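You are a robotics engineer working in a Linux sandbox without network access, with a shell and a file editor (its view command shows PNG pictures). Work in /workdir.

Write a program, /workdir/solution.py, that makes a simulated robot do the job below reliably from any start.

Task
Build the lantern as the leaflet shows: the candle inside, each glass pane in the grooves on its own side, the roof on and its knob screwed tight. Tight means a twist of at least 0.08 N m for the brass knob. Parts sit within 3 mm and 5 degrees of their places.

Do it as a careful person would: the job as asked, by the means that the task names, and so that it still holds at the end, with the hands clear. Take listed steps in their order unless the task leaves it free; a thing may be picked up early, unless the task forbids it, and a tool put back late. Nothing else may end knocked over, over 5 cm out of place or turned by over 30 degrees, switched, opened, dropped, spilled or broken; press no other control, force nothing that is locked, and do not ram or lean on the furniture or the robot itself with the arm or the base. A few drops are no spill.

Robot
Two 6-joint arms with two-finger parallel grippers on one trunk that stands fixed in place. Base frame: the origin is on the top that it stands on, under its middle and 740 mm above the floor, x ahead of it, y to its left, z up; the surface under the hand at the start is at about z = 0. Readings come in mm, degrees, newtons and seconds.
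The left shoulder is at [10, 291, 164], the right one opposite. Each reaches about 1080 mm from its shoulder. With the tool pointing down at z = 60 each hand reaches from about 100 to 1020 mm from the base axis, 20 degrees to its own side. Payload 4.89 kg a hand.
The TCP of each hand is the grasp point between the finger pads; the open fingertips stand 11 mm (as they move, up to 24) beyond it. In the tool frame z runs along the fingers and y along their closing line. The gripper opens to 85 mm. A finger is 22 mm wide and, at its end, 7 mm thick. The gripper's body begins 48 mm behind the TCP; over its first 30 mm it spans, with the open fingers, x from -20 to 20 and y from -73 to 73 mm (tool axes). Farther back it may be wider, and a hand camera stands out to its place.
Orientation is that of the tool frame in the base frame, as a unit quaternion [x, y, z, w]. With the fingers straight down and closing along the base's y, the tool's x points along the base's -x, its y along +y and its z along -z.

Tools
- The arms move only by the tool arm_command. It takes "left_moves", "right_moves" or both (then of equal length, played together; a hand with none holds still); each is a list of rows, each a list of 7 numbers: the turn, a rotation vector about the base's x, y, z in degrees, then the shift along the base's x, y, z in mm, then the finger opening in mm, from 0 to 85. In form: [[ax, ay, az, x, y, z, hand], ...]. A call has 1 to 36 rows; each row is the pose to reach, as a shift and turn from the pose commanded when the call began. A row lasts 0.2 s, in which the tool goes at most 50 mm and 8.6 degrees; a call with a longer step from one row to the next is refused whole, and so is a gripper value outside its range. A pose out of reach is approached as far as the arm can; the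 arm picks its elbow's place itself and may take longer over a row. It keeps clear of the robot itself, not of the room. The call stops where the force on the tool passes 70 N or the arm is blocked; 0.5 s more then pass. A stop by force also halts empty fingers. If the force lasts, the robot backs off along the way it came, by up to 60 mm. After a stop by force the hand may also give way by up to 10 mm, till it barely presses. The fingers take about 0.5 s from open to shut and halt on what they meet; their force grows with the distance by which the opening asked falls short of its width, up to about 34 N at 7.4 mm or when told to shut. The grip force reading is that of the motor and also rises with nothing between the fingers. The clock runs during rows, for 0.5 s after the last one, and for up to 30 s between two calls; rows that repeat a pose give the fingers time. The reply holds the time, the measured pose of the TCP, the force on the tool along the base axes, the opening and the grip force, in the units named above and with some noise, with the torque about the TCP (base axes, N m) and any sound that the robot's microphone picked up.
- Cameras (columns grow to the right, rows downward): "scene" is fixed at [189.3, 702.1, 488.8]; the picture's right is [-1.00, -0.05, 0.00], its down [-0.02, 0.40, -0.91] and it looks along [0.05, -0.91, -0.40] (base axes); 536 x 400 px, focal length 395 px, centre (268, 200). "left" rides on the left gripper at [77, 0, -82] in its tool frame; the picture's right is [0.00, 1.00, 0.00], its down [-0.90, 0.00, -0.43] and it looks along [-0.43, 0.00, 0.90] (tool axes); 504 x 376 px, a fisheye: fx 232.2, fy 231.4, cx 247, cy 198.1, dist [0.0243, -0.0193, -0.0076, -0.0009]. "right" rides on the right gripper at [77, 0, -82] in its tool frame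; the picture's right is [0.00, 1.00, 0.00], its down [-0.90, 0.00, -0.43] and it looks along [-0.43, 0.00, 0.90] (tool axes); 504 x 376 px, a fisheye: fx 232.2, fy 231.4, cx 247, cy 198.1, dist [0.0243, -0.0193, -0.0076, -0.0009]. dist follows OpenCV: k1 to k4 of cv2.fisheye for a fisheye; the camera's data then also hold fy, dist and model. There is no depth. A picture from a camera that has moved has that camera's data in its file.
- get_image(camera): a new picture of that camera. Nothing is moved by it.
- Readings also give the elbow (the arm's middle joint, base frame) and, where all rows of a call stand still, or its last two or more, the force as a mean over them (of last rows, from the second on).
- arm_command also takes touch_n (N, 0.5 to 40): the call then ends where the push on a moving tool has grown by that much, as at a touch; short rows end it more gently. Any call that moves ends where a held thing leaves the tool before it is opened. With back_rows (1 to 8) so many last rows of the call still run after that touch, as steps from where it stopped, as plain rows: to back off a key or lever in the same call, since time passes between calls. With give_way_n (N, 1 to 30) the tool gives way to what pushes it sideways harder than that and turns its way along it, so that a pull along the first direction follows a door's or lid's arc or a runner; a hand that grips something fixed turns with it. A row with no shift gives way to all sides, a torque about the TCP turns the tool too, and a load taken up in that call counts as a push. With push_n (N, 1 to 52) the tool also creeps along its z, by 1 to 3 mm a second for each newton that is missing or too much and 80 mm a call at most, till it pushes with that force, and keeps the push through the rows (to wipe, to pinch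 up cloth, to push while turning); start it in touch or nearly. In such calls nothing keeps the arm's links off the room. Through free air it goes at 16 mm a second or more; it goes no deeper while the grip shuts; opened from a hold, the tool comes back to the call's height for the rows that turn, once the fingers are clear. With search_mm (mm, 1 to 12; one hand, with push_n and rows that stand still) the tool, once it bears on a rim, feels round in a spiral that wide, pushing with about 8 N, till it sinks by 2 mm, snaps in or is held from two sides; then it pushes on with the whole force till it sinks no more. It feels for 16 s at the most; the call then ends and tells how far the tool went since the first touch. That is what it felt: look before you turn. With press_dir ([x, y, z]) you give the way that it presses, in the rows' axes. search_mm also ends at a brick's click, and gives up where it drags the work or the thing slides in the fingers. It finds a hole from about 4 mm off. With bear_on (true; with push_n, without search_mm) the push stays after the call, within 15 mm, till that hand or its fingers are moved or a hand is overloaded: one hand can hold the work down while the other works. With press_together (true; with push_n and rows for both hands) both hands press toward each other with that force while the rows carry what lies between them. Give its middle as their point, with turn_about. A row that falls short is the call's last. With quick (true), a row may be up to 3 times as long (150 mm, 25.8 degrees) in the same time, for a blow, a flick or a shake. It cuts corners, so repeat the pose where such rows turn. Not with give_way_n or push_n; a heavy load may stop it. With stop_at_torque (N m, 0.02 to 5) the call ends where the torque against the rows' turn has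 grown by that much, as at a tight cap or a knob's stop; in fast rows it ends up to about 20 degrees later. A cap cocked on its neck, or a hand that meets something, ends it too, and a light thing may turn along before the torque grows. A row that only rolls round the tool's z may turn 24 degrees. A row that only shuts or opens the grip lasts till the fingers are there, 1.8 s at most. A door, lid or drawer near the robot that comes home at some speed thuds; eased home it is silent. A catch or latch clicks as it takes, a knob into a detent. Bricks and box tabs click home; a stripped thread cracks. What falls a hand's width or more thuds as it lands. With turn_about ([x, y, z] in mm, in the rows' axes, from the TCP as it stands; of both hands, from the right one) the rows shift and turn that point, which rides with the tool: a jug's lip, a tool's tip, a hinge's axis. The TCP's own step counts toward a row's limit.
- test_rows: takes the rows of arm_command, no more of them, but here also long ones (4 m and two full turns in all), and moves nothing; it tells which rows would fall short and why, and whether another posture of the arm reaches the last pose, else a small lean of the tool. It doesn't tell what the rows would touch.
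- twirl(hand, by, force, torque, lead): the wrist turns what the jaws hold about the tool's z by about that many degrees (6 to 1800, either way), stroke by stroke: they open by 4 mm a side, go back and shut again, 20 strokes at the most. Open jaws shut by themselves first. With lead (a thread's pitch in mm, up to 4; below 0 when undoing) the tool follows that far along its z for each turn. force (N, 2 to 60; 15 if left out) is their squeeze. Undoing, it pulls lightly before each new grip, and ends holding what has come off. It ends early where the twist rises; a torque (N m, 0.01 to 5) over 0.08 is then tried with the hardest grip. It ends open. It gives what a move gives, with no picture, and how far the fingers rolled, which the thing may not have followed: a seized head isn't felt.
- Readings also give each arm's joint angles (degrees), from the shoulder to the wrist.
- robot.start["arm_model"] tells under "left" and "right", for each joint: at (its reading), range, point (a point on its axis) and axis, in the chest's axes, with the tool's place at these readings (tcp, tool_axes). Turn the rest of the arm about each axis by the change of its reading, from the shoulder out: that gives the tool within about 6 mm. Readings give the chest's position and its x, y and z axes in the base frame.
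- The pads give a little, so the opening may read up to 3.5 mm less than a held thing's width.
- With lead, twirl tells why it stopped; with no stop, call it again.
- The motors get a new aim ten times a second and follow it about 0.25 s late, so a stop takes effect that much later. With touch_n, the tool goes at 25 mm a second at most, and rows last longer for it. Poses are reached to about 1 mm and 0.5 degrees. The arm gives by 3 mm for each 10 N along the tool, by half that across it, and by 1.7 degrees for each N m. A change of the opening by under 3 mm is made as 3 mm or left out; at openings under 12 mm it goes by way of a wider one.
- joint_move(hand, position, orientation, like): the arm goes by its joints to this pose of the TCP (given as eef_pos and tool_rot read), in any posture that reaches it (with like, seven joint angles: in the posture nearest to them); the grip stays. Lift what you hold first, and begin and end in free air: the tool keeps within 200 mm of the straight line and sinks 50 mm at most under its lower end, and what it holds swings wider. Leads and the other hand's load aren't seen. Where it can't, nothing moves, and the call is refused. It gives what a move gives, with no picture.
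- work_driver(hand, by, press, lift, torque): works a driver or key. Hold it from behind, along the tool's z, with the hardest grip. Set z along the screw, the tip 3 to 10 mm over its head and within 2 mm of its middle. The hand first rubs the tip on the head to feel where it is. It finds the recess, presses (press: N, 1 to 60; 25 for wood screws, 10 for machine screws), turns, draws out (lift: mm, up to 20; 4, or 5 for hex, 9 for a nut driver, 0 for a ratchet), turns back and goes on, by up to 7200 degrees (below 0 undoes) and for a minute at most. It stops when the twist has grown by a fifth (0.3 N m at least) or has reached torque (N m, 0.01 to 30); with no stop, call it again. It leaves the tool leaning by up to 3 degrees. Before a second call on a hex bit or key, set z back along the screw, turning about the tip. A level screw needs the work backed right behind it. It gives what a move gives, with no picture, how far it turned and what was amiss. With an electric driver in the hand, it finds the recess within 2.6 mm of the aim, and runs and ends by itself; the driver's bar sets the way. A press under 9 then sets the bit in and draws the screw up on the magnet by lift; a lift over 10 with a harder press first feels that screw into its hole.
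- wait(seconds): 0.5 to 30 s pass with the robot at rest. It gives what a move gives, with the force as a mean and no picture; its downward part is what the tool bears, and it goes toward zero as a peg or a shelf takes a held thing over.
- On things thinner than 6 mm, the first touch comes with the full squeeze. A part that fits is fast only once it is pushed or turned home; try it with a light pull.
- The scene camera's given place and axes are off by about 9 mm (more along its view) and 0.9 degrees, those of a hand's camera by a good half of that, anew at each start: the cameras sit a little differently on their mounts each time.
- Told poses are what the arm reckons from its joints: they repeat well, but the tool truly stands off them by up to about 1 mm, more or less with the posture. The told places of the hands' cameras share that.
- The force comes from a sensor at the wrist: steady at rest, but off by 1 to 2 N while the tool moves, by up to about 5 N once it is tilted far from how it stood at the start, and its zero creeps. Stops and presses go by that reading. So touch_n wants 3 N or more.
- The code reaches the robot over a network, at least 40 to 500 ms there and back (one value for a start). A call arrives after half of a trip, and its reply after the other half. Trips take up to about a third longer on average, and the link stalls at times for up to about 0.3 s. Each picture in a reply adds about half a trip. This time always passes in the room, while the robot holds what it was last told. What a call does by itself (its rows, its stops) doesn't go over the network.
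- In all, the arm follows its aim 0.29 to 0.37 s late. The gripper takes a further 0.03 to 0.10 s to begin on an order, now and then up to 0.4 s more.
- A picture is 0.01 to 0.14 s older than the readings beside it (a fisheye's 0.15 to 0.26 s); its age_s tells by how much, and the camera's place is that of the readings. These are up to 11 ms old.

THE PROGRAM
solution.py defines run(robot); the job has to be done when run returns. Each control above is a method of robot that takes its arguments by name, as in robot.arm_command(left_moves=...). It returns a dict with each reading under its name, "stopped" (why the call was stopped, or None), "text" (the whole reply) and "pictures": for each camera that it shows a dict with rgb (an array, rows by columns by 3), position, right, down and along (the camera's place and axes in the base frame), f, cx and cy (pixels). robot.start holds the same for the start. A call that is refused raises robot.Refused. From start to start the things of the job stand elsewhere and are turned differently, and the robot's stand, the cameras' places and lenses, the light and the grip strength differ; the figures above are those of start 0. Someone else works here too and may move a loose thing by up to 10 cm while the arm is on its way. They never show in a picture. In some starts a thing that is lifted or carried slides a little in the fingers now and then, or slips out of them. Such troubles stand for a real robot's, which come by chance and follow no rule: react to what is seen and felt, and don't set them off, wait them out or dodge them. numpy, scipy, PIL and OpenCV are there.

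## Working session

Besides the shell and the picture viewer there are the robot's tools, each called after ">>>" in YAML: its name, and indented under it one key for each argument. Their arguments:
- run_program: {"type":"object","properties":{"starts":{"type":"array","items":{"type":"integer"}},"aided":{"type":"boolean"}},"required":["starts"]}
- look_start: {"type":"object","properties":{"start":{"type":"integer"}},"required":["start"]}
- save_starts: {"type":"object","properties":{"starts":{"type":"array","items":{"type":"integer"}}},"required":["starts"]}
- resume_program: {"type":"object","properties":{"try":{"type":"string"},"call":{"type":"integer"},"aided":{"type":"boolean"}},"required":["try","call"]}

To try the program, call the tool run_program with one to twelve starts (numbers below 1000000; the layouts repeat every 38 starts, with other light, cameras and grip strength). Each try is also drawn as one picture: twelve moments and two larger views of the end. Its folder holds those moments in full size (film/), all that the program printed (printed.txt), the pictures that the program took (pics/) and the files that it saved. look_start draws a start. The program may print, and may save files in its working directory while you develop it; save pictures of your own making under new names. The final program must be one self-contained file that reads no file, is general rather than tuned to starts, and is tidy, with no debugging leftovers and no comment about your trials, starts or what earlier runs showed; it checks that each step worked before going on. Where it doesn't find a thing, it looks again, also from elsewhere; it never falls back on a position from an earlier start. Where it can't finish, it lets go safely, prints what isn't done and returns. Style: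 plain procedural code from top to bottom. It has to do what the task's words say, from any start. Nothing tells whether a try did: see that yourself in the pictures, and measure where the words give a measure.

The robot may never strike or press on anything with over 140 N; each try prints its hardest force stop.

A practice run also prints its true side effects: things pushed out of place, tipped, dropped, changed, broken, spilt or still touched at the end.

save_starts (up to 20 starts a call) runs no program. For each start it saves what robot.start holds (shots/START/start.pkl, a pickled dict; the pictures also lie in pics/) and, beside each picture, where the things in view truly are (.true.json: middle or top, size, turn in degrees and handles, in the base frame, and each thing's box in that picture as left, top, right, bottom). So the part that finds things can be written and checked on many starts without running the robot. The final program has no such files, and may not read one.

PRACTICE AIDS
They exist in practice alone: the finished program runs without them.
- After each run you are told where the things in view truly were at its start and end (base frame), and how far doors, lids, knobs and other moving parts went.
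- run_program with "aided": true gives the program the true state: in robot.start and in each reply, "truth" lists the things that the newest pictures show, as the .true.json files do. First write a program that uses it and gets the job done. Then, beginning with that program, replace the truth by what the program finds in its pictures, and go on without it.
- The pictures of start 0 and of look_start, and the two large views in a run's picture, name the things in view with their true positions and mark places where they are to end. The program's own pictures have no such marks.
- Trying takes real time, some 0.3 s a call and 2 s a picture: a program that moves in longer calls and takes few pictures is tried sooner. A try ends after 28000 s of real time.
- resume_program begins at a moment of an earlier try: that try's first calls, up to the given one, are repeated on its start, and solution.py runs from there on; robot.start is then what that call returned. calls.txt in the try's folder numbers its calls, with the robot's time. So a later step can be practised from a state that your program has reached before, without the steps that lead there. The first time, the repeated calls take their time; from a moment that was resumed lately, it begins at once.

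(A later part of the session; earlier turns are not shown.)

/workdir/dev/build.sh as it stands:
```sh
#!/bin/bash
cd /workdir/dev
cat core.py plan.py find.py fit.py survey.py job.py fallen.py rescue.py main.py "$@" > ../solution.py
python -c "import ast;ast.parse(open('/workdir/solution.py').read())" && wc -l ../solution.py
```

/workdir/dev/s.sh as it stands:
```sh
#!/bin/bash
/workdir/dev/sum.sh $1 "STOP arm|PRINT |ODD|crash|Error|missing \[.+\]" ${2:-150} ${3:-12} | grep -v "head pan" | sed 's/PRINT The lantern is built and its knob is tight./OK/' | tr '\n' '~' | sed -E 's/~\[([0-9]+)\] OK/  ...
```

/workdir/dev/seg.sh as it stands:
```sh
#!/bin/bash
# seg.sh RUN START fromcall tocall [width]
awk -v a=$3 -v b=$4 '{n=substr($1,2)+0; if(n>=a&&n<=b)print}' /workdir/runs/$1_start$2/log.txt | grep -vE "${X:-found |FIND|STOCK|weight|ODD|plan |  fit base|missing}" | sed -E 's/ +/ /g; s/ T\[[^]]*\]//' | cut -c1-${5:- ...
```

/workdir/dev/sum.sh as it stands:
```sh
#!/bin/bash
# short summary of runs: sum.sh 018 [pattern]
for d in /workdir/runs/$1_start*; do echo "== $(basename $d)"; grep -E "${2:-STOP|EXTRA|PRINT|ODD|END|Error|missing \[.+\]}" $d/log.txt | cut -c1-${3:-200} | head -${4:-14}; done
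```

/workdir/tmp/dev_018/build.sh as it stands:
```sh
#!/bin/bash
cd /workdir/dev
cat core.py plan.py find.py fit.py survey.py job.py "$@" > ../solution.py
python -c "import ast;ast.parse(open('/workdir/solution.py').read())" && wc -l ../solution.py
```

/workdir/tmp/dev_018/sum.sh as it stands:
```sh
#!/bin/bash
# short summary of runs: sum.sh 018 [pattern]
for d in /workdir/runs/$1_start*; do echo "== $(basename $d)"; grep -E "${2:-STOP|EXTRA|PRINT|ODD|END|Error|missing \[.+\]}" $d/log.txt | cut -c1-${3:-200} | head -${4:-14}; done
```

```bash
cd /workdir; X="found |FIND|STOCK|plan |peck" dev/seg.sh 056 183 100 215 200;  X="found |FIND|plan " dev/seg.sh 056 189 108 120 220; sed -n 112,119p runs/056_start189/calls.txt
```

```text
[105] fit candle v[24] s2 q[0.76] d[-0.53 0.02 0. ] r[0. 0. 0.] [179.57 136.84 22. ] y19.94 l[0. 0.] | err [-0.4 0.8 -0. ] yaw 0.0 tilt 0
[105] shows candle True False
[105] TAKE post 1 cpu 55
[109] fit post 1 v[25] s2 q[0.98] d[-0. 0. 0.] r[0. 0. 0.01] [ 381.33 -128.19 6. ] y15.92 l[0. 0.] | err [-0.7 -1.2 0. ] yaw -0.1 tilt 0
[113] fit post 1 v[25, 26] s4 q[0.83 0.85] d[0.66 0.37 0. ] r[0. 0. 2.04] [ 381.87 -127.65 6. ] y17.96 l[0. 0.] | err [-0.1 -0.6 -0. ] yaw 2.0 tilt 0
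[113] fit post 1 v[25, 26] s4 q[0.56 0.72] d[0.11 1.23 0. ] r[ 0. 0. -2.52] [ 380.73 -127.11 6. ] y31.40 l[0. 0.] | err [-1.3 -0.1 -0. ] yaw 15.4 tilt 0
[113] fit post 1 v[25, 26] s4 q[0.66 0.75] d[0.82 1.47 0. ] r[ 0. 0. 12.77] [ 382.2 -126.75 6. ] y10.69 l[0. 0.] | err [0.2 0.3 0. ] yaw -5.3 tilt 0
[113] fit post 1 v[25, 26] s4 q[0.65 0.41] d[ 1.97 -1.86 -0. ] r[0. 0. 0.42] [ 384.01 -127.78 6. ] y52.34 l[0. 0.] | err [ 2. -0.8 -0. ] yaw 36.3 tilt 0
[113] fit post 1 v[25, 26] s4 q[0.68 0.38] d[-2.53 0.24 -0. ] r[ 0. 0. -3.84] [ 379.04 -127.09 6. ] y-23.92 l[0. 0.] | err [-3. -0.1 -0. ] yaw -39.9 tilt 0
[113] fit post 1 v[26] s2 q[0.9] d[ 0.14 -0.09 -0. ] r[ 0. 0. -0.99] [ 382.03 -127.69 6. ] y16.97 l[0. 0.] | err [ 0. -0.7 -0. ] yaw 1.0 tilt 0
[113] grooves [0.06 0.04 1.41 2.48 0. 0. 0.81 1.65]
[115] weight -0.3
[119] ends post 1 v27 d[0.4 0. ] pitch -0.0 | err [-0.2 -0.2 0. ] yaw 0.7 tilt 0
[119] fit post 1 v[27] s0 q[0.47] d[ 0.29 -0. -0. ] r[-0. 0.02 -0. ] [ 381.38 -127.08 6. ] y-163.26 l[ 0.08 -0.16] | err [-0.5 -0.3 0. ] yaw 0.7 tilt 0
[121] weight 0.5
[121] PUT left grip [ -0.33 0.84 110.5 ] y90.00 l[0.02 0.16]
[125] ends post 1 v28 d[0.1 0. ] pitch -0.1 | err [-0.2 0.7 -0.4] yaw 0.8 tilt 1
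[125] fit post 1 v[28] s0 q[0.92] d[ 0.4 -0. 0. ] r[-0. -0.08 -0.04] [239.67 127.32 163.6 ] y79.80 l[ 0.2 -0.28] | err [-0.1 1. -0.4] yaw 0.8 tilt 1
[125] fit base v[28] s4 q[1.] d[-0.48 0.41 0. ] r[ 0. 0. -0.13] [179.59 136.6 0. ] y79.81 l[0. 0.] | err [-0.4 -0.4 -0. ] yaw -0.2 tilt 0
[129] ends post 1 v29 d[0.4 0. ] pitch -0.4 | err [ 0.9 -0.2 0.1] yaw 0.7 tilt 0
[129] fit post 1 v[29] s0 q[0.63] d[ 0.08 0. -0. ] r[ 0. -0.02 0.01] [219.14 97.77 87.1 ] y79.76 l[-0.22 0.05] | err [ 0.9 -0.2 0.1] yaw 0.8 tilt 0
[129] fit base v[29] s1.0 q[0.99] d[ 0.1 -0.54 0. ] r[0. 0. 0.08] [180.14 136.6 0. ] y79.89 l[0. 0.] | err [ 0.1 -0.4 -0. ] yaw -0.1 tilt 0
[189] ends post 1 v30 d[-0.3 -0.4] pitch 0.3 | err [ 0.3 0.4 -1. ] yaw 0.1 tilt 1
[189] fit post 1 v[30] s0 q[0.96] d[-0.25 -0. 0. ] r[-0. 0.09 -0.02] [238.16 127.38 162.99] y80.13 l[ 0.94 -0.12] | err [ 0.2 0.2 -1. ] yaw 0.1 tilt 1
[189] fit base v[30] s4 q[0.99] d[-0.04 0.19 0. ] r[ 0. 0. -0.06] [179.94 136.59 0. ] y79.82 l[0. 0.] | err [-0.1 -0.4 -0. ] yaw -0.2 tilt 0
[193] ends post 1 v31 d[-0.1 0. ] pitch 0.2 | err [-0.1 0.8 -0.6] yaw 0.1 tilt 1
[193] fit post 1 v[31] s0 q[0.82] d[ 0.02 -0. 0. ] r[-0. -0.03 -0.04] [217.1 99.21 87.39] y80.07 l[ 0.71 -0.4 ] | err [-0.1 0.8 -0.6] yaw 0.1 tilt 1
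[193] SOUND [ -0.51 0.99 110.91] y90.09 l[-0.01 0.16]
[199] ends post 1 v32 d[0.1 0. ] pitch 0.0 | err [ 0.6 0.6 -0.4] yaw 0.0 tilt 1
[199] fit post 1 v[32] s0 q[0.85] d[0. 0. 0.] r[-0. 0.01 -0.01] [278.97 80.66 59.6 ] y80.03 l[ 0.59 -0.02] | err [ 0.6 0.6 -0.4] yaw 0.0 tilt 1
[199] sounded [ -0.53 1.14 110.39] y90.09 l[-0.01 0.16] l t312.3 p[278.9, 80.3, 170.0] F[-0.2, -0.4, -0.2] gap 15.9
[203] ends post 1 v33 d[-0.3 0. ] pitch 0.2 | err [ 0.4 0.3 -0.1] yaw 0.1 tilt 0
[203] fit post 1 v[33] s0 q[0.81] d[-0.02 -0. 0. ] r[ 0. -0.01 -0.02] [218.23 98.38 86.91] y80.04 l[ 0.18 -0.08] | err [ 0.4 0.3 -0.1] yaw 0.0 tilt 0
[203] fit base v[33] s1.0 q[0.99] d[ 0.19 -0.35 0. ] r[0. 0. 0.01] [180.32 136.72 0. ] y79.84 l[0. 0.] | err [ 0.3 -0.3 -0. ] yaw -0.2 tilt 0
[111] missing []
[111] TAKE candle cpu 81
[115] fit candle v[29] s2 q[0.7] d[-0.01 0. 0. ] r[0. 0. 0.] [ 77.65 189.43 0. ] y0.00 l[0. 0.] | err [-1.4 -0.6 0. ] yaw 0.0 tilt 0
[117] PRINT At the candle: the right arm stopped: it fell short.
[117] STOCK r t237.2 p[77.4, 190.0, 88.0] F[-0.8, -0.6, -0.1] gap 58.1 None
112 226.3 s arm_command
113 232.8 s arm_command
114 234.0 s wait
115 234.1 s get_image
116 235.4 s arm_command
117 237.2 s arm_command
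118 238.8 s wait
119 240.3 s arm_command
```

```bash
cd /workdir; dev/build.sh dbg.py
```

```text
1964 ../solution.py
```

>>> run_program:
  starts: [191,192,193,194,195,196,197,198,199,200,201,220]
  aided: true

```text
start 191: the program ran to its end; ended at 1179 s after 597 calls; force stops 0; side effects: none; picture: runs/059_start191/film.png
truly, at the start (base frame, mm): lantern base middle [231.0, -83.0, 15.0], turned -30.0 degrees; grooved post middle [403.0, -126.0, 71.0], turned 107.0 degrees; grooved post middle [417.0, -172.0, 71.0], turned -163.0 degrees; grooved post middle [432.0, -217.0, 71.0], turned 107.0 degrees; grooved post middle [446.0, -263.0, 71.0], turned -163.0 degrees; battery candle middle [424.0, -51.0, 17.0], turned -78.0 degrees; glass pane middle [181.0, 72.0, 60.0], turned -84.0 degrees; glass pane middle [301.0, 323.0, 60.0], turned -98.0 degrees; glass pane middle [168.0, 186.0, 60.0], turned -84.0 degrees; glass pane middle [289.0, 209.0, 60.0], turned -98.0 degrees; copper roof middle [240.0, -268.0, 32.0], turned -124.0 degrees; brass knob middle [327.0, 77.0, 13.0], turned -52.0 degrees; lantern leaflet middle [641.0, -62.0, 133.0], turned -93.0 degrees; post holder middle [425.0, -195.0, 11.0], turned -73.0 degrees; pane holder middle [295.0, 266.0, 10.0], turned -98.0 degrees
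truly, at the end (base frame, mm): lantern base middle [230.0, -83.0, 15.0], turned -36.0 degrees; grooved post middle [240.0, -146.0, 69.0], turned 54.0 degrees; grooved post middle [219.0, -20.0, 69.0], turned -126.0 degrees; grooved post middle [292.0, -73.0, 69.0], turned 145.0 degrees; grooved post middle [167.0, -94.0, 69.0], turned -35.0 degrees; battery candle middle [229.0, -83.0, 39.0], turned -90.0 degrees; glass pane middle [267.0, -109.0, 76.0], turned -125.0 degrees; glass pane middle [256.0, -46.0, 76.0], turned 144.0 degrees; glass pane middle [193.0, -57.0, 76.0], turned 55.0 degrees; glass pane middle [204.0, -120.0, 76.0], turned 145.0 degrees; copper roof middle [230.0, -83.0, 157.0], turned -124.0 degrees; brass knob middle [230.0, -83.0, 191.0], turned -54.0 degrees

start 192: the program ran to its end; ended at 1081 s after 557 calls; force stops 0; side effects: none; picture: runs/059_start192/film.png
truly, at the start (base frame, mm): lantern base middle [368.0, -22.0, 15.0], turned -86.0 degrees; grooved post middle [316.0, -147.0, 71.0], turned 128.0 degrees; grooved post middle [346.0, -185.0, 71.0], turned -142.0 degrees; grooved post middle [375.0, -223.0, 71.0], turned 128.0 degrees; grooved post middle [405.0, -261.0, 71.0], turned -142.0 degrees; battery candle middle [163.0, 48.0, 17.0], turned -11.0 degrees; glass pane middle [164.0, 259.0, 60.0], turned -103.0 degrees; glass pane middle [327.0, 224.0, 60.0], turned -110.0 degrees; glass pane middle [190.0, 370.0, 60.0], turned -103.0 degrees; glass pane middle [292.0, 116.0, 60.0], turned -110.0 degrees; copper roof middle [184.0, -227.0, 32.0], turned 175.0 degrees; brass knob middle [49.0, 115.0, 13.0], turned 80.0 degrees; lantern leaflet middle [596.0, 18.0, 133.0], turned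 -98.0 degrees; pane holder middle [309.0, 170.0, 10.0], turned -110.0 degrees; post holder middle [360.0, -204.0, 11.0], turned -52.0 degrees; pane holder middle [176.0, 315.0, 10.0], turned -103.0 degrees
truly, at the end (base frame, mm): lantern base middle [368.0, -22.0, 15.0], turned -91.0 degrees; grooved post middle [324.0, 24.0, 69.0], turned -90.0 degrees; grooved post middle [323.0, -66.0, 69.0], turned 0.0 degrees; glass pane middle [323.0, -21.0, 76.0], turned 89.0 degrees; copper roof middle [368.0, -22.0, 157.0], turned -180.0 degrees; brass knob middle [368.0, -22.0, 191.0], turned 143.0 degrees

start 193: the program ran to its end; ended at 995 s after 528 calls; force stops 0; side effects: none; picture: runs/059_start193/film.png
truly, at the start (base frame, mm): lantern base middle [216.0, 68.0, 15.0], turned 129.0 degrees; grooved post middle [397.0, -56.0, 71.0], turned 101.0 degrees; grooved post middle [406.0, -103.0, 71.0], turned -169.0 degrees; grooved post middle [415.0, -150.0, 71.0], turned 101.0 degrees; grooved post middle [425.0, -197.0, 71.0], turned -169.0 degrees; battery candle middle [442.0, 117.0, 17.0], turned 39.0 degrees; glass pane middle [277.0, 264.0, 60.0], turned -67.0 degrees; glass pane middle [412.0, 351.0, 60.0], turned -102.0 degrees; glass pane middle [232.0, 369.0, 60.0], turned -67.0 degrees; glass pane middle [390.0, 239.0, 60.0], turned -102.0 degrees; copper roof middle [248.0, -169.0, 32.0], turned -97.0 degrees; brass knob middle [360.0, 114.0, 13.0], turned -32.0 degrees; lantern leaflet middle [634.0, -38.0, 133.0], turned -80.0 degrees; post holder middle [411.0, -126.0, 11.0], turned -79.0 degrees; pane holder middle [401.0, 295.0, 10.0], turned -102.0 degrees; picture slat middle [415.0, 835.0, 54.0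], turned -90.0 degrees
truly, at the end (base frame, mm): lantern base middle [217.0, 68.0, 15.0], turned 129.0 degrees; grooved post middle [154.0, 75.0, 69.0], turned -50.0 degrees; grooved post middle [280.0, 61.0, 69.0], turned 129.0 degrees; grooved post middle [223.0, 131.0, 69.0], turned -141.0 degrees; grooved post middle [210.0, 4.0, 69.0], turned 39.0 degrees; battery candle middle [216.0, 68.0, 39.0], turned 18.0 degrees; glass pane middle [246.0, 33.0, 76.0], turned 40.0 degrees; glass pane middle [252.0, 96.0, 76.0], turned 129.0 degrees; glass pane middle [189.0, 103.0, 76.0], turned 39.0 degrees; glass pane middle [182.0, 39.0, 76.0], turned 129.0 degrees; copper roof middle [217.0, 68.0, 157.0], turned -50.0 degrees; brass knob middle [217.0, 68.0, 191.0], turned -170.0 degrees

start 194: the program ran to its end; ended at 1181 s after 543 calls; force stops 0; side effects: none; picture: runs/059_start194/film.png
truly, at the start (base frame, mm): lantern base middle [184.0, -25.0, 15.0], turned 136.0 degrees; grooved post middle [391.0, -66.0, 71.0], turned 83.0 degrees; grooved post middle [385.0, -114.0, 71.0], turned 173.0 degrees; grooved post middle [379.0, -162.0, 71.0], turned 83.0 degrees; grooved post middle [374.0, -209.0, 71.0], turned 173.0 degrees; battery candle middle [436.0, 36.0, 17.0], turned -73.0 degrees; glass pane middle [195.0, 245.0, 60.0], turned -91.0 degrees; glass pane middle [396.0, 362.0, 60.0], turned -89.0 degrees; glass pane middle [198.0, 359.0, 60.0], turned -91.0 degrees; glass pane middle [401.0, 248.0, 60.0], turned -89.0 degrees; copper roof middle [147.0, -232.0, 32.0], turned -154.0 degrees; brass knob middle [340.0, -294.0, 13.0], turned 127.0 degrees; lantern leaflet middle [641.0, 45.0, 133.0], turned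 -84.0 degrees; pane holder middle [399.0, 305.0, 10.0], turned -89.0 degrees; post holder middle [382.0, -138.0, 11.0], turned -97.0 degrees; pane holder middle [195.0, 302.0, 10.0], turned -91.0 degrees
truly, at the end (base frame, mm): lantern base middle [184.0, -25.0, 15.0], turned 129.0 degrees; copper roof middle [184.0, -25.0, 157.0], turned -140.0 degrees; brass knob middle [184.0, -25.0, 191.0], turned 111.0 degrees

start 195: the program ran to its end; ended at 1096 s after 530 calls; force stops 0; side effects: none; picture: runs/059_start195/film.png
truly, at the start (base frame, mm): lantern base middle [299.0, 53.0, 15.0], turned -172.0 degrees; grooved post middle [380.0, -121.0, 71.0], turned 101.0 degrees; grooved post middle [389.0, -168.0, 71.0], turned -169.0 degrees; grooved post middle [398.0, -215.0, 71.0], turned 101.0 degrees; grooved post middle [407.0, -262.0, 71.0], turned -169.0 degrees; battery candle middle [240.0, -140.0, 17.0], turned -114.0 degrees; glass pane middle [163.0, 165.0, 60.0], turned -71.0 degrees; glass pane middle [277.0, 309.0, 60.0], turned -94.0 degrees; glass pane middle [130.0, 275.0, 60.0], turned -71.0 degrees; glass pane middle [271.0, 195.0, 60.0], turned -94.0 degrees; copper roof middle [188.0, -287.0, 32.0], turned 137.0 degrees; brass knob middle [402.0, 108.0, 13.0], turned 67.0 degrees; pane holder middle [274.0, 252.0, 10.0], turned -94.0 degrees; pane holder middle [146.0, 220.0, 10.0], turned -71.0 degrees; lantern leaflet middle [593.0, 27.0, 133.0], turned -79.0 degrees; post holder middle [394.0, -192.0, 11.0], turned -79.0 degrees
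truly, at the end (base frame, mm): lantern base middle [299.0, 53.0, 15.0], turned 178.0 degrees; grooved post middle [343.0, 7.0, 69.0], turned 88.0 degrees; grooved post middle [253.0, 10.0, 69.0], turned -1.0 degrees; glass pane middle [298.0, 8.0, 76.0], turned 178.0 degrees; glass pane middle [254.0, 54.0, 76.0], turned 88.0 degrees; copper roof middle [299.0, 53.0, 157.0], turned 179.0 degrees; brass knob middle [299.0, 53.0, 191.0], turned -168.0 degrees

start 196: the program ran to its end; ended at 1150 s after 642 calls; force stops 0; side effects: none; picture: runs/059_start196/film.png
truly, at the start (base frame, mm): lantern base middle [277.0, -13.0, 15.0], turned 125.0 degrees; grooved post middle [423.0, -75.0, 71.0], turned 93.0 degrees; grooved post middle [426.0, -123.0, 71.0], turned -177.0 degrees; grooved post middle [429.0, -171.0, 71.0], turned 93.0 degrees; grooved post middle [431.0, -219.0, 71.0], turned -177.0 degrees; battery candle middle [402.0, 82.0, 17.0], turned -93.0 degrees; glass pane middle [199.0, 235.0, 60.0], turned -88.0 degrees; glass pane middle [289.0, 336.0, 60.0], turned -83.0 degrees; glass pane middle [195.0, 349.0, 60.0], turned -88.0 degrees; glass pane middle [306.0, 223.0, 60.0], turned -83.0 degrees; copper roof middle [206.0, -240.0, 32.0], turned 27.0 degrees; brass knob middle [381.0, 200.0, 13.0], turned -54.0 degrees; lantern leaflet middle [619.0, 143.0, 133.0], turned -82.0 degrees; post holder middle [427.0, -147.0, 11.0], turned -87.0 degrees; pane holder middle [297.0, 280.0, 10.0], turned -83.0 degrees
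truly, at the end (base frame, mm): lantern base middle [279.0, -15.0, 15.0], turned 117.0 degrees; grooved post middle [259.0, -75.0, 69.0], turned 27.0 degrees; grooved post middle [219.0, 5.0, 69.0], turned -63.0 degrees; glass pane middle [239.0, -36.0, 76.0], turned 117.0 degrees; copper roof middle [279.0, -15.0, 157.0], turned 118.0 degrees; brass knob middle [279.0, -15.0, 191.0], turned 147.0 degrees

start 197: the program ran to its end; ended at 986 s after 505 calls; force stops 0; side effects: none; picture: runs/059_start197/film.png
truly, at the start (base frame, mm): lantern base middle [357.0, -20.0, 15.0], turned -117.0 degrees; grooved post middle [380.0, -220.0, 71.0], turned 67.0 degrees; grooved post middle [361.0, -265.0, 71.0], turned 157.0 degrees; grooved post middle [342.0, -309.0, 71.0], turned 67.0 degrees; grooved post middle [323.0, -353.0, 71.0], turned 157.0 degrees; battery candle middle [164.0, -45.0, 17.0], turned -176.0 degrees; glass pane middle [202.0, 78.0, 60.0], turned -58.0 degrees; glass pane middle [323.0, 272.0, 60.0], turned -54.0 degrees; glass pane middle [142.0, 175.0, 60.0], turned -58.0 degrees; glass pane middle [391.0, 181.0, 60.0], turned -54.0 degrees; copper roof middle [117.0, -212.0, 32.0], turned 45.0 degrees; brass knob middle [109.0, -30.0, 13.0], turned -160.0 degrees; lantern leaflet middle [620.0, 9.0, 133.0], turned -78.0 degrees; post holder middle [351.0, -287.0, 11.0], turned -113.0 degrees; pane holder middle [357.0, 226.0, 10.0], turned -54.0 degrees
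truly, at the end (base frame, mm): lantern base middle [357.0, -20.0, 15.0], turned -117.0 degrees; grooved post middle [297.0, -39.0, 69.0], turned -27.0 degrees; grooved post middle [376.0, -80.0, 69.0], turned 64.0 degrees; glass pane middle [336.0, -60.0, 76.0], turned 153.0 degrees; copper roof middle [357.0, -20.0, 157.0], turned 64.0 degrees; brass knob middle [357.0, -20.0, 191.0], turned 26.0 degrees

start 198: the program ran to its end; ended at 1198 s after 574 calls; force stops 0; side effects: none; picture: runs/059_start198/film.png
truly, at the start (base frame, mm): lantern base middle [257.0, 10.0, 15.0], turned 3.0 degrees; grooved post middle [365.0, -177.0, 71.0], turned 93.0 degrees; grooved post middle [368.0, -225.0, 71.0], turned -177.0 degrees; grooved post middle [371.0, -273.0, 71.0], turned 93.0 degrees; grooved post middle [374.0, -321.0, 71.0], turned -177.0 degrees; battery candle middle [281.0, -101.0, 17.0], turned 22.0 degrees; glass pane middle [268.0, 212.0, 60.0], turned -62.0 degrees; glass pane middle [397.0, 267.0, 60.0], turned -77.0 degrees; glass pane middle [215.0, 312.0, 60.0], turned -62.0 degrees; glass pane middle [426.0, 156.0, 60.0], turned -77.0 degrees; copper roof middle [198.0, -242.0, 32.0], turned 17.0 degrees; brass knob middle [444.0, -138.0, 13.0], turned -143.0 degrees; lantern leaflet middle [644.0, 44.0, 133.0], turned -84.0 degrees; post holder middle [369.0, -249.0, 11.0], turned -87.0 degrees; pane holder middle [411.0, 212.0, 10.0], turned -77.0 degrees; pane holder middle [240.0, 261.0, 10.0], turned -62.0 degrees
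truly, at the end (base frame, mm): lantern base middle [256.0, 8.0, 15.0], turned 1.0 degrees; grooved post middle [210.0, 52.0, 69.0], turned -89.0 degrees; grooved post middle [212.0, -38.0, 69.0], turned 2.0 degrees; grooved post middle [302.0, -36.0, 69.0], turned 92.0 degrees; glass pane middle [257.0, -37.0, 76.0], turned 1.0 degrees; glass pane middle [211.0, 7.0, 76.0], turned -88.0 degrees; copper roof middle [256.0, 8.0, 157.0], turned 2.0 degrees; brass knob middle [256.0, 8.0, 191.0], turned -139.0 degrees

start 199: the program ran to its end; ended at 1287 s after 566 calls; force stops 0; side effects: none; picture: runs/059_start199/film.png
truly, at the start (base frame, mm): lantern base middle [358.0, 46.0, 15.0], turned 107.0 degrees; grooved post middle [414.0, -137.0, 71.0], turned 72.0 degrees; grooved post middle [399.0, -182.0, 71.0], turned 162.0 degrees; grooved post middle [385.0, -228.0, 71.0], turned 72.0 degrees; grooved post middle [370.0, -274.0, 71.0], turned 162.0 degrees; battery candle middle [164.0, 77.0, 17.0], turned 48.0 degrees; glass pane middle [186.0, 179.0, 60.0], turned -101.0 degrees; glass pane middle [334.0, 316.0, 60.0], turned -97.0 degrees; glass pane middle [208.0, 290.0, 60.0], turned -101.0 degrees; glass pane middle [323.0, 203.0, 60.0], turned -97.0 degrees; copper roof middle [95.0, -164.0, 32.0], turned -151.0 degrees; brass knob middle [239.0, 20.0, 13.0], turned 85.0 degrees; lantern leaflet middle [609.0, 56.0, 133.0], turned -82.0 degrees; pane holder middle [329.0, 260.0, 10.0], turned -97.0 degrees; post holder middle [392.0, -205.0, 11.0], turned -108.0 degrees; pane holder middle [195.0, 235.0, 10.0], turned -101.0 degrees
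truly, at the end (base frame, mm): lantern base middle [358.0, 46.0, 15.0], turned 95.0 degrees; grooved post middle [317.0, -3.0, 69.0], turned 5.0 degrees; grooved post middle [309.0, 87.0, 69.0], turned -85.0 degrees; glass pane middle [362.0, 1.0, 76.0], turned 6.0 degrees; glass pane middle [313.0, 42.0, 76.0], turned 95.0 degrees; copper roof middle [358.0, 46.0, 157.0], turned -174.0 degrees; brass knob middle [358.0, 46.0, 191.0], turned 100.0 degrees

start 200: the program ran to its end; ended at 1052 s after 523 calls; force stops 0; side effects: none; picture: runs/059_start200/film.png
truly, at the start (base frame, mm): lantern base middle [262.0, 1.0, 15.0], turned -101.0 degrees; grooved post middle [350.0, -159.0, 71.0], turned 110.0 degrees; grooved post middle [367.0, -204.0, 71.0], turned -160.0 degrees; grooved post middle [383.0, -249.0, 71.0], turned 110.0 degrees; grooved post middle [400.0, -294.0, 71.0], turned -160.0 degrees; battery candle middle [380.0, 26.0, 17.0], turned 0.0 degrees; glass pane middle [188.0, 261.0, 60.0], turned -110.0 degrees; glass pane middle [386.0, 303.0, 60.0], turned -95.0 degrees; glass pane middle [227.0, 368.0, 60.0], turned -110.0 degrees; glass pane middle [378.0, 189.0, 60.0], turned -95.0 degrees; copper roof middle [232.0, -245.0, 32.0], turned 93.0 degrees; brass knob middle [403.0, -45.0, 13.0], turned 6.0 degrees; lantern leaflet middle [578.0, 130.0, 133.0], turned -94.0 degrees; pane holder middle [382.0, 246.0, 10.0], turned -95.0 degrees; post holder middle [375.0, -227.0, 11.0], turned -70.0 degrees; pane holder middle [206.0, 315.0, 10.0], turned -110.0 degrees
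truly, at the end (base frame, mm): lantern base middle [261.0, 1.0, 15.0], turned -101.0 degrees; grooved post middle [297.0, -52.0, 69.0], turned 79.0 degrees; grooved post middle [225.0, 54.0, 69.0], turned -101.0 degrees; grooved post middle [314.0, 37.0, 69.0], turned 170.0 degrees; grooved post middle [209.0, -35.0, 69.0], turned -10.0 degrees; battery candle middle [261.0, 1.0, 39.0], turned 19.0 degrees; glass pane middle [306.0, -8.0, 76.0], turned 79.0 degrees; glass pane middle [270.0, 45.0, 76.0], turned 169.0 degrees; glass pane middle [217.0, 9.0, 76.0], turned -100.0 degrees; glass pane middle [253.0, -43.0, 76.0], turned 169.0 degrees; copper roof middle [261.0, 1.0, 157.0], turned 80.0 degrees; brass knob middle [261.0, 1.0, 191.0], turned 86.0 degrees

start 201: the program ran to its end; ended at 1033 s after 547 calls; force stops 0; side effects: none; picture: runs/059_start201/film.png
truly, at the start (base frame, mm): lantern base middle [170.0, 163.0, 15.0], turned 142.0 degrees; grooved post middle [326.0, -62.0, 71.0], turned 93.0 degrees; grooved post middle [329.0, -110.0, 71.0], turned -177.0 degrees; grooved post middle [332.0, -158.0, 71.0], turned 93.0 degrees; grooved post middle [334.0, -206.0, 71.0], turned -177.0 degrees; battery candle middle [398.0, -294.0, 17.0], turned -16.0 degrees; glass pane middle [277.0, 319.0, 60.0], turned -88.0 degrees; glass pane middle [404.0, 251.0, 60.0], turned -109.0 degrees; glass pane middle [273.0, 433.0, 60.0], turned -88.0 degrees; glass pane middle [369.0, 143.0, 60.0], turned -109.0 degrees; copper roof middle [139.0, -122.0, 32.0], turned 133.0 degrees; brass knob middle [378.0, 32.0, 13.0], turned -63.0 degrees; lantern leaflet middle [600.0, 126.0, 133.0], turned -98.0 degrees; picture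 slat middle [415.0, 885.0, 54.0], turned -90.0 degrees; post holder middle [330.0, -134.0, 11.0], turned -87.0 degrees; pane holder middle [387.0, 197.0, 10.0], turned -109.0 degrees
truly, at the end (base frame, mm): lantern base middle [171.0, 162.0, 15.0], turned 135.0 degrees; grooved post middle [171.0, 225.0, 69.0], turned -134.0 degrees; grooved post middle [107.0, 162.0, 69.0], turned -45.0 degrees; grooved post middle [171.0, 98.0, 69.0], turned 46.0 degrees; grooved post middle [234.0, 162.0, 69.0], turned 135.0 degrees; battery candle middle [170.0, 162.0, 39.0], turned -30.0 degrees; glass pane middle [203.0, 130.0, 76.0], turned -135.0 degrees; glass pane middle [203.0, 194.0, 76.0], turned 135.0 degrees; glass pane middle [139.0, 194.0, 76.0], turned 45.0 degrees; glass pane middle [139.0, 130.0, 76.0], turned 135.0 degrees; copper roof middle [171.0, 162.0, 157.0], turned 136.0 degrees; brass knob middle [171.0, 162.0, 191.0], turned -75.0 degrees

start 220: the program ran to its end; ended at 1096 s after 585 calls; force stops 0; side effects: none; picture: runs/059_start220/film.png
truly, at the start (base frame, mm): lantern base middle [259.0, 38.0, 15.0], turned -73.0 degrees; grooved post middle [414.0, -120.0, 71.0], turned 70.0 degrees; grooved post middle [398.0, -165.0, 71.0], turned 160.0 degrees; grooved post middle [381.0, -210.0, 71.0], turned 70.0 degrees; grooved post middle [365.0, -255.0, 71.0], turned 160.0 degrees; battery candle middle [143.0, -142.0, 17.0], turned -24.0 degrees; glass pane middle [219.0, 213.0, 60.0], turned -89.0 degrees; glass pane middle [395.0, 139.0, 60.0], turned -83.0 degrees; glass pane middle [216.0, 327.0, 60.0], turned -89.0 degrees; glass pane middle [412.0, 26.0, 60.0], turned -83.0 degrees; copper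 roof middle [202.0, -296.0, 32.0], turned -56.0 degrees; brass knob middle [247.0, -86.0, 13.0], turned -53.0 degrees; lantern leaflet middle [595.0, -42.0, 133.0], turned -87.0 degrees; post holder middle [389.0, -188.0, 11.0], turned -110.0 degrees; pane holder middle [404.0, 83.0, 10.0], turned -83.0 degrees
truly, at the end (base frame, mm): lantern base middle [258.0, 39.0, 15.0], turned -79.0 degrees; grooved post middle [222.0, -14.0, 69.0], turned 11.0 degrees; grooved post middle [311.0, 3.0, 69.0], turned 101.0 degrees; grooved post middle [206.0, 75.0, 69.0], turned -78.0 degrees; glass pane middle [267.0, -6.0, 76.0], turned -169.0 degrees; glass pane middle [214.0, 31.0, 76.0], turned 101.0 degrees; copper roof middle [258.0, 39.0, 157.0], turned 11.0 degrees; brass knob middle [258.0, 39.0, 191.0], turned -100.0 degrees
```

```bash
cd /workdir; dev/s.sh 059; for d in runs/059_*; do echo $d $(grep -c peck $d/log.txt) $(grep -c SOUND $d/log.txt); done | tr '\n' ';'
```

```text
== 059_start191
[76] PRINT At the candle: the candle is not where it was. OK@597
== 059_start192 OK@557
== 059_start193 OK@528
== 059_start194 OK@543
== 059_start195 OK@530
== 059_start196
[504] STOP arm_command stopped in row 1 (right hand): the held thing left the tool; the commanded pose is now the measured one
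[504] PRINT At the knob: the right arm stopped: stopped in row 1 (right hand): the held thing left the tool; the commanded pose is now the measured on OK@642
== 059_start197 OK@505
== 059_start198
[76] PRINT At the candle: the candle is not where it was. OK@574
== 059_start199
[429] PRINT At the roof: the roof is not where it was. OK@566
== 059_start200 OK@523
== 059_start201
[325] PRINT At the green: no free way for the left arm. OK@547
== 059_start220
[76] PRINT At the candle: the candle is not where it was. OK@585
runs/059_start191 14 0;runs/059_start192 11 1;runs/059_start193 11 0;runs/059_start194 11 2;runs/059_start195 11 1;runs/059_start196 12 2;runs/059_start197 12 0;runs/059_start198 11 0;runs/059_start199 11 0;runs/059_start200 11 0;runs/059_start201 11 0;runs/059_start220 13 0;
```

```bash
cd /workdir; cat dev/fallen.py
```

```text
# ---------------------------------------------------------------- finding a part that has fallen

COLOUR_OF = {"candle": "white", "post": "walnut", "roof": "copper", "knob": "brass"}
WAIST = {"candle": 8, "post": 65, "pane": 54, "roof": 41, "knob": 15.5}
PIECES = {"post": [BODIES["post"]], "pane": [BODIES["pane"]], "candle": [BODIES["candle"][::3]],
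          "roof": [np.r_[BODIES["roof"], ring(14, 30)], np.r_[ring(14, 30), ring(14, 52)]],
          "knob": [np.r_[ring(6.7, 0, 12), ring(6.7, 10, 12)], np.r_[ring(6.7, 6.5, 12), BODIES["knob"][36::3]]]}


def waist_of(name, pose):
    return pose @ frame(UP * WAIST[kind(name)])


def tilt_of(pose):
    return float(np.degrees(np.arccos(np.clip(pose[2, 2], -1, 1))))


def rolled_level(name, pose):
    """The pose of a lying part, turned about its own axis till its x is level and its y points up."""
    axes = spin(heading(pose[:3, 2]) + 90) @ turn([tilt_of(pose), 0, 0])
    return frame(waist_of(name, pose)[:3, 3], axes) @ frame(-UP * WAIST[kind(name)])


def spot_fallen(name, views):
    """Where the part's colour shows, for a post also the way in which it lies, and how well it shows."""
    if kind(name) == "post":
        lines = [np.linspace([-half, 0, low], [half, 0, high], 5)
                 for half, low, high in ((54, 14, 14), (54, 38, 38), (54, 14, 46), (44, 22, 86), (30, 22, 118))]
        shapes = [(line, np.r_[line[::2] + [0, 26, 0], line[::2] - [0, 26, 0]], range(0, 360 if np.ptp(line[:, 2]) else 180, 6))
                  for line in lines]
    else:
        radius = {"pane": 34, "roof": 45, "candle": 10, "knob": 6}[kind(name)]
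        shapes = [(ring(radius, z), ring(2 * radius + 12, z), [0]) for z in (14, 30)]
    if kind(name) == "pane":
        shapes.append((lattice([-33, 0, 33], [0], [30, 70]), lattice([-75, 75], [0], [50]), range(0, 180, 10)))
    colour = COLOUR_OF.get(kind(name), name)
    grid = survey_grid(views, vec(340, -20, 0), vec(380, 640), 4, blocks(state["things"], [name]))
    matches = [(*best_match(grid, [(colour, 1, inner), (colour, -0.7, outer)], yaws, robot_places()), inner[:, 2].mean())
               for inner, outer, yaws in shapes]
    pose, score, height = max(matches, key=lambda match: match[1])
    return at_level(pose, height), score


def paint(canvas, view, pieces, pose, value):
    """Fill the silhouettes of convex pieces."""
    for piece in pieces:
        pixels = np.round(8 * project(view, apply(pose, piece))).astype(np.int32)
        cv2.fillConvexPoly(canvas, cv2.convexHull(pixels), value, shift=3)
    return canvas


def gain_map(name, view):
    """For each pixel, what speaks for or against the part being there; nothing does where other parts are."""
    likeness = colour_maps(view)[..., COLOURS.index(COLOUR_OF.get(kind(name), name))]
    pixels = np.dstack(np.indices(likeness.shape)[::-1])
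    gain = ((likeness - 0.4) * unhidden(view, on_level(view, pixels, 10), STAND)).astype(np.float32)
    for other, pose in state["things"].items():
        if other in PARTS and other != name:
            paint(gain, view, PIECES[kind(other)], pose, 0)
    return gain


def search_pose(name, views, spot):
    """The pose near the spot in which the part covers most of its colour, by drawing ever closer guesses."""
    random, gains = np.random.default_rng(0), [gain_map(name, view) for view in views]
    scatter = np.ptp(np.concatenate(PIECES[kind(name)]), axis=0).max() / 20

    def rated(pose):
        if kind(name) == "post" and lean_of(pose) > 40:
            pose = rolled_level(name, pose)
        lowest = apply(pose, np.concatenate(PIECES[kind(name)]))[:, 2].min()
        pose = shifted(pose, UP * (-lowest if lowest < 12 else 21 - lowest if lowest < 32 else 0))
        pieces = [body_of(name, pose)] if kind(name) == "post" else PIECES[kind(name)]
        masks = [paint(np.zeros(gain.shape, np.uint8), view, pieces, pose, 1) for view, gain in zip(views, gains)]
        return sum(cv2.mean(gain, mask)[0] * cv2.countNonZero(mask) for gain, mask in zip(gains, masks)), pose

    turns = [*Rotation.random(300, random).as_matrix(), *(turn(random.normal(0, 8, 3)) for _ in range(30)),
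             *(turn(random.normal(0, 8, 3)) @ turn([0, 90, 0]) @ spin(90) for _ in range(70))]
    guesses = [rated(spot @ frame(random.normal(0, scatter, 3), axes) @ frame(-UP * WAIST[kind(name)])) for axes in turns]
    for size in np.geomspace(1, 0.05, 14):
        guesses = sorted(guesses, key=lambda guess: -guess[0])[:12]
        guesses += [rated(moved(pose, waist_of(name, pose), random.normal(0, 1.6 * scatter * size, 3), random.normal(0, 25 * size, 3)))
                    for _, pose in guesses for _ in range(14)]
    return max(guesses, key=lambda guess: guess[0])[1]


def groove_line(name, face, view, heights):
    """Along the face of a post that looks along x: above zero where the view shows a groove, below where it shows none."""
    strip = apply(face, lattice([8], np.linspace(-6, 6, 25), heights).reshape(25, -1, 3))
    eye = apply(np.linalg.inv(face), view["pose"][:3, 3])
    seen = unhidden(view, strip[12], blocks(state["things"], [name]))
    if eye[0] < 0.6 * abs(eye[1]) or seen[50:-50].sum() < 25:
        return 0 * heights
    light = gaussian_filter1d(sample(np.log(view["rgb"].astype(np.float32).mean(2) + 6), project(view, strip)), 1.5)
    line = (np.minimum(light[:-12], light[12:]) - light[6:-6]).max(0)
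    depth = np.median(line[50:-50][seen[50:-50]])
    return (np.clip(line, 0, depth) - depth / 2) * seen * (depth > 0.17)


def ends_evidence(name, pose, views):
    """How much speaks for a post's top being where the pose has it, and how far along itself the post has to shift.

    Its grooves run out at its top and end short of its foot.
    """
    heights = np.arange(-30, 161)
    groove = sum(groove_line(name, pose @ standing([0, 0, 0], yaw), view, heights) for view in views for yaw in range(0, 360, 90))
    line = apply(pose, lattice([-5, 5], [8], heights)).reshape(2, -1, 3)
    wood = votes(views, line, blocks(state["things"], [name]))[..., COLOURS.index("walnut")].mean(0)
    wood -= np.median(wood) / 2
    matches = [max((groove[first + k:first + k + 113].sum() + wood[30 + k:160 + k].sum() - 0.01 * k * k, k) for k in range(-15, 16))
               for first in (47, 30)]
    return (matches[0][0] - matches[1][0]) / 8, max(matches)[1]


def top_evidence(name, pose, view):
    """How much the view speaks for the part's top being where the pose has it.

    A pane has its white blossom above the middle; a candle has its amber flame in the middle of its top.
    """
    if kind(name) == "pane":
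        points = [apply(pose, lattice(range(-12, 13, 4), [0], heights)) for heights in (range(62, 75, 3), range(34, 47, 3))]
        upper, lower = votes([view], np.array(points), [])[..., COLOURS.index("white")].mean(1)
        return upper - lower
    eye = apply(np.linalg.inv(pose), view["pose"][:3, 3])
    facing = np.round(eye[2] / np.linalg.norm(eye))
    warmth = np.log(view["rgb"].astype(np.float32) + 10) @ np.float32([1, 0, -1])
    middle, rim = sample(warmth, project(view, apply(pose, [ring(radius, 16 * (facing > 0)) for radius in (1.5, 12)])))
    return (np.median(middle) - np.median(rim) - 0.3) * facing


def hole_depth(pose, view):
    """How much darker than its rim the middle of a standing knob is from above, as it is with the thread up."""
    top = standing(waist_of("knob", pose)[:3, 3])
    light = np.log(view["rgb"].astype(np.float32).mean(2) + 10)
    middle, rim = sample(light, project(view, apply(top, [ring(1.5, 15), ring(5.5, 15)])))
    return np.median(rim) - np.median(middle)


def right_way_up(name, pose, views):
    """The pose, turned end over end if the pictures say so; None if they do not tell top from foot."""
    if name == "roof":
        return pose
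    if kind(name) == "post":
        evidence, shift = ends_evidence(name, pose, views)
        pose = pose @ frame(shift * UP)
    else:
        evidence = sum(top_evidence(name, pose, view) for view in views)
    if abs(evidence) < 0.3:
        return None
    return pose if evidence > 0 else moved(pose, waist_of(name, pose), [0, 0, 0], [0, 180, 0])


def side_look(hand, name, direction, view):
    """A pose of the tool, as low as may be, from which its camera sees the whole part from that direction."""
    pose = state["things"][name]
    middle, ends = waist_of(name, pose)[:3, 3], apply(pose, lattice([-6, 6], [0], np.linspace(0, 2 * WAIST[kind(name)], 7)))
    for height, slant, aside, yaw in lattice((60, 95, 130, 190), (0.9, 0.6), (0, 25, -25), (0, 85, -85, 45, -45)):
        eye = middle + spin(direction) @ vec(slant * (height + 70), aside, 0)
        goal = pointing_down(at_height(eye, height), direction + 180 + yaw) @ frame([-CAMERA_AT[0], 0, 0])
        seen = {**view, "pose": goal @ np.linalg.inv(view["tool"]) @ view["pose"], "tool": goal}
        if unhidden(seen, ends, blocks(state["things"], [name])).all():
            if clearance(hand, [shifted(goal, rise * UP) for rise in (0, 40, 80, 130)], 85).min() > 10:
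                return goal
    return None


def examine(name, spot):
    """Look at the spot from above and from two sides; returns the part's pose, how well it fits, and the views."""
    rounds = [[pointing_down(at_height(spot[:3, 3] + offset, 195), yaw) for yaw in (0, 60, -60, 120, -120)]
              for offset in ring(70, 0, 3)]
    hand = state["hand"] = max(HANDS, key=lambda hand: sum(min(clearance(hand, poses, 85).max(), 60) for poses in rounds))
    views = []
    for poses in rounds:
        if clearance(hand, poses, 85).max() > 0:
            travel(hand, roomiest(hand, poses), gap=85)
            views.append(look(hand))
    if not views:
        raise Trouble(f"no arm can get at the {name}")
    pose = state["things"][name] = search_pose(name, views, spot)
    spot = standing(waist_of(name, pose)[:3, 3], heading(pose[:3, 2]))
    for side in {"candle": (0, 180), "knob": (90, 210, 330)}.get(name, (90, -90)):
        goal = side_look(hand, name, yaw_of(spot) + side, views[0])
        if goal is not None:
            travel(hand, goal)
            views.append(look(hand))
    pose = search_pose(name, views, spot)
    spread = (3, 3, 3, 5, 5, 5 * (kind(name) in ("pane", "roof") or lean_of(pose) < 40))
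    return *fit_edges(views, name, pose, spread, (4, 2.5, 1.5), waist_of(name, pose)), views
```

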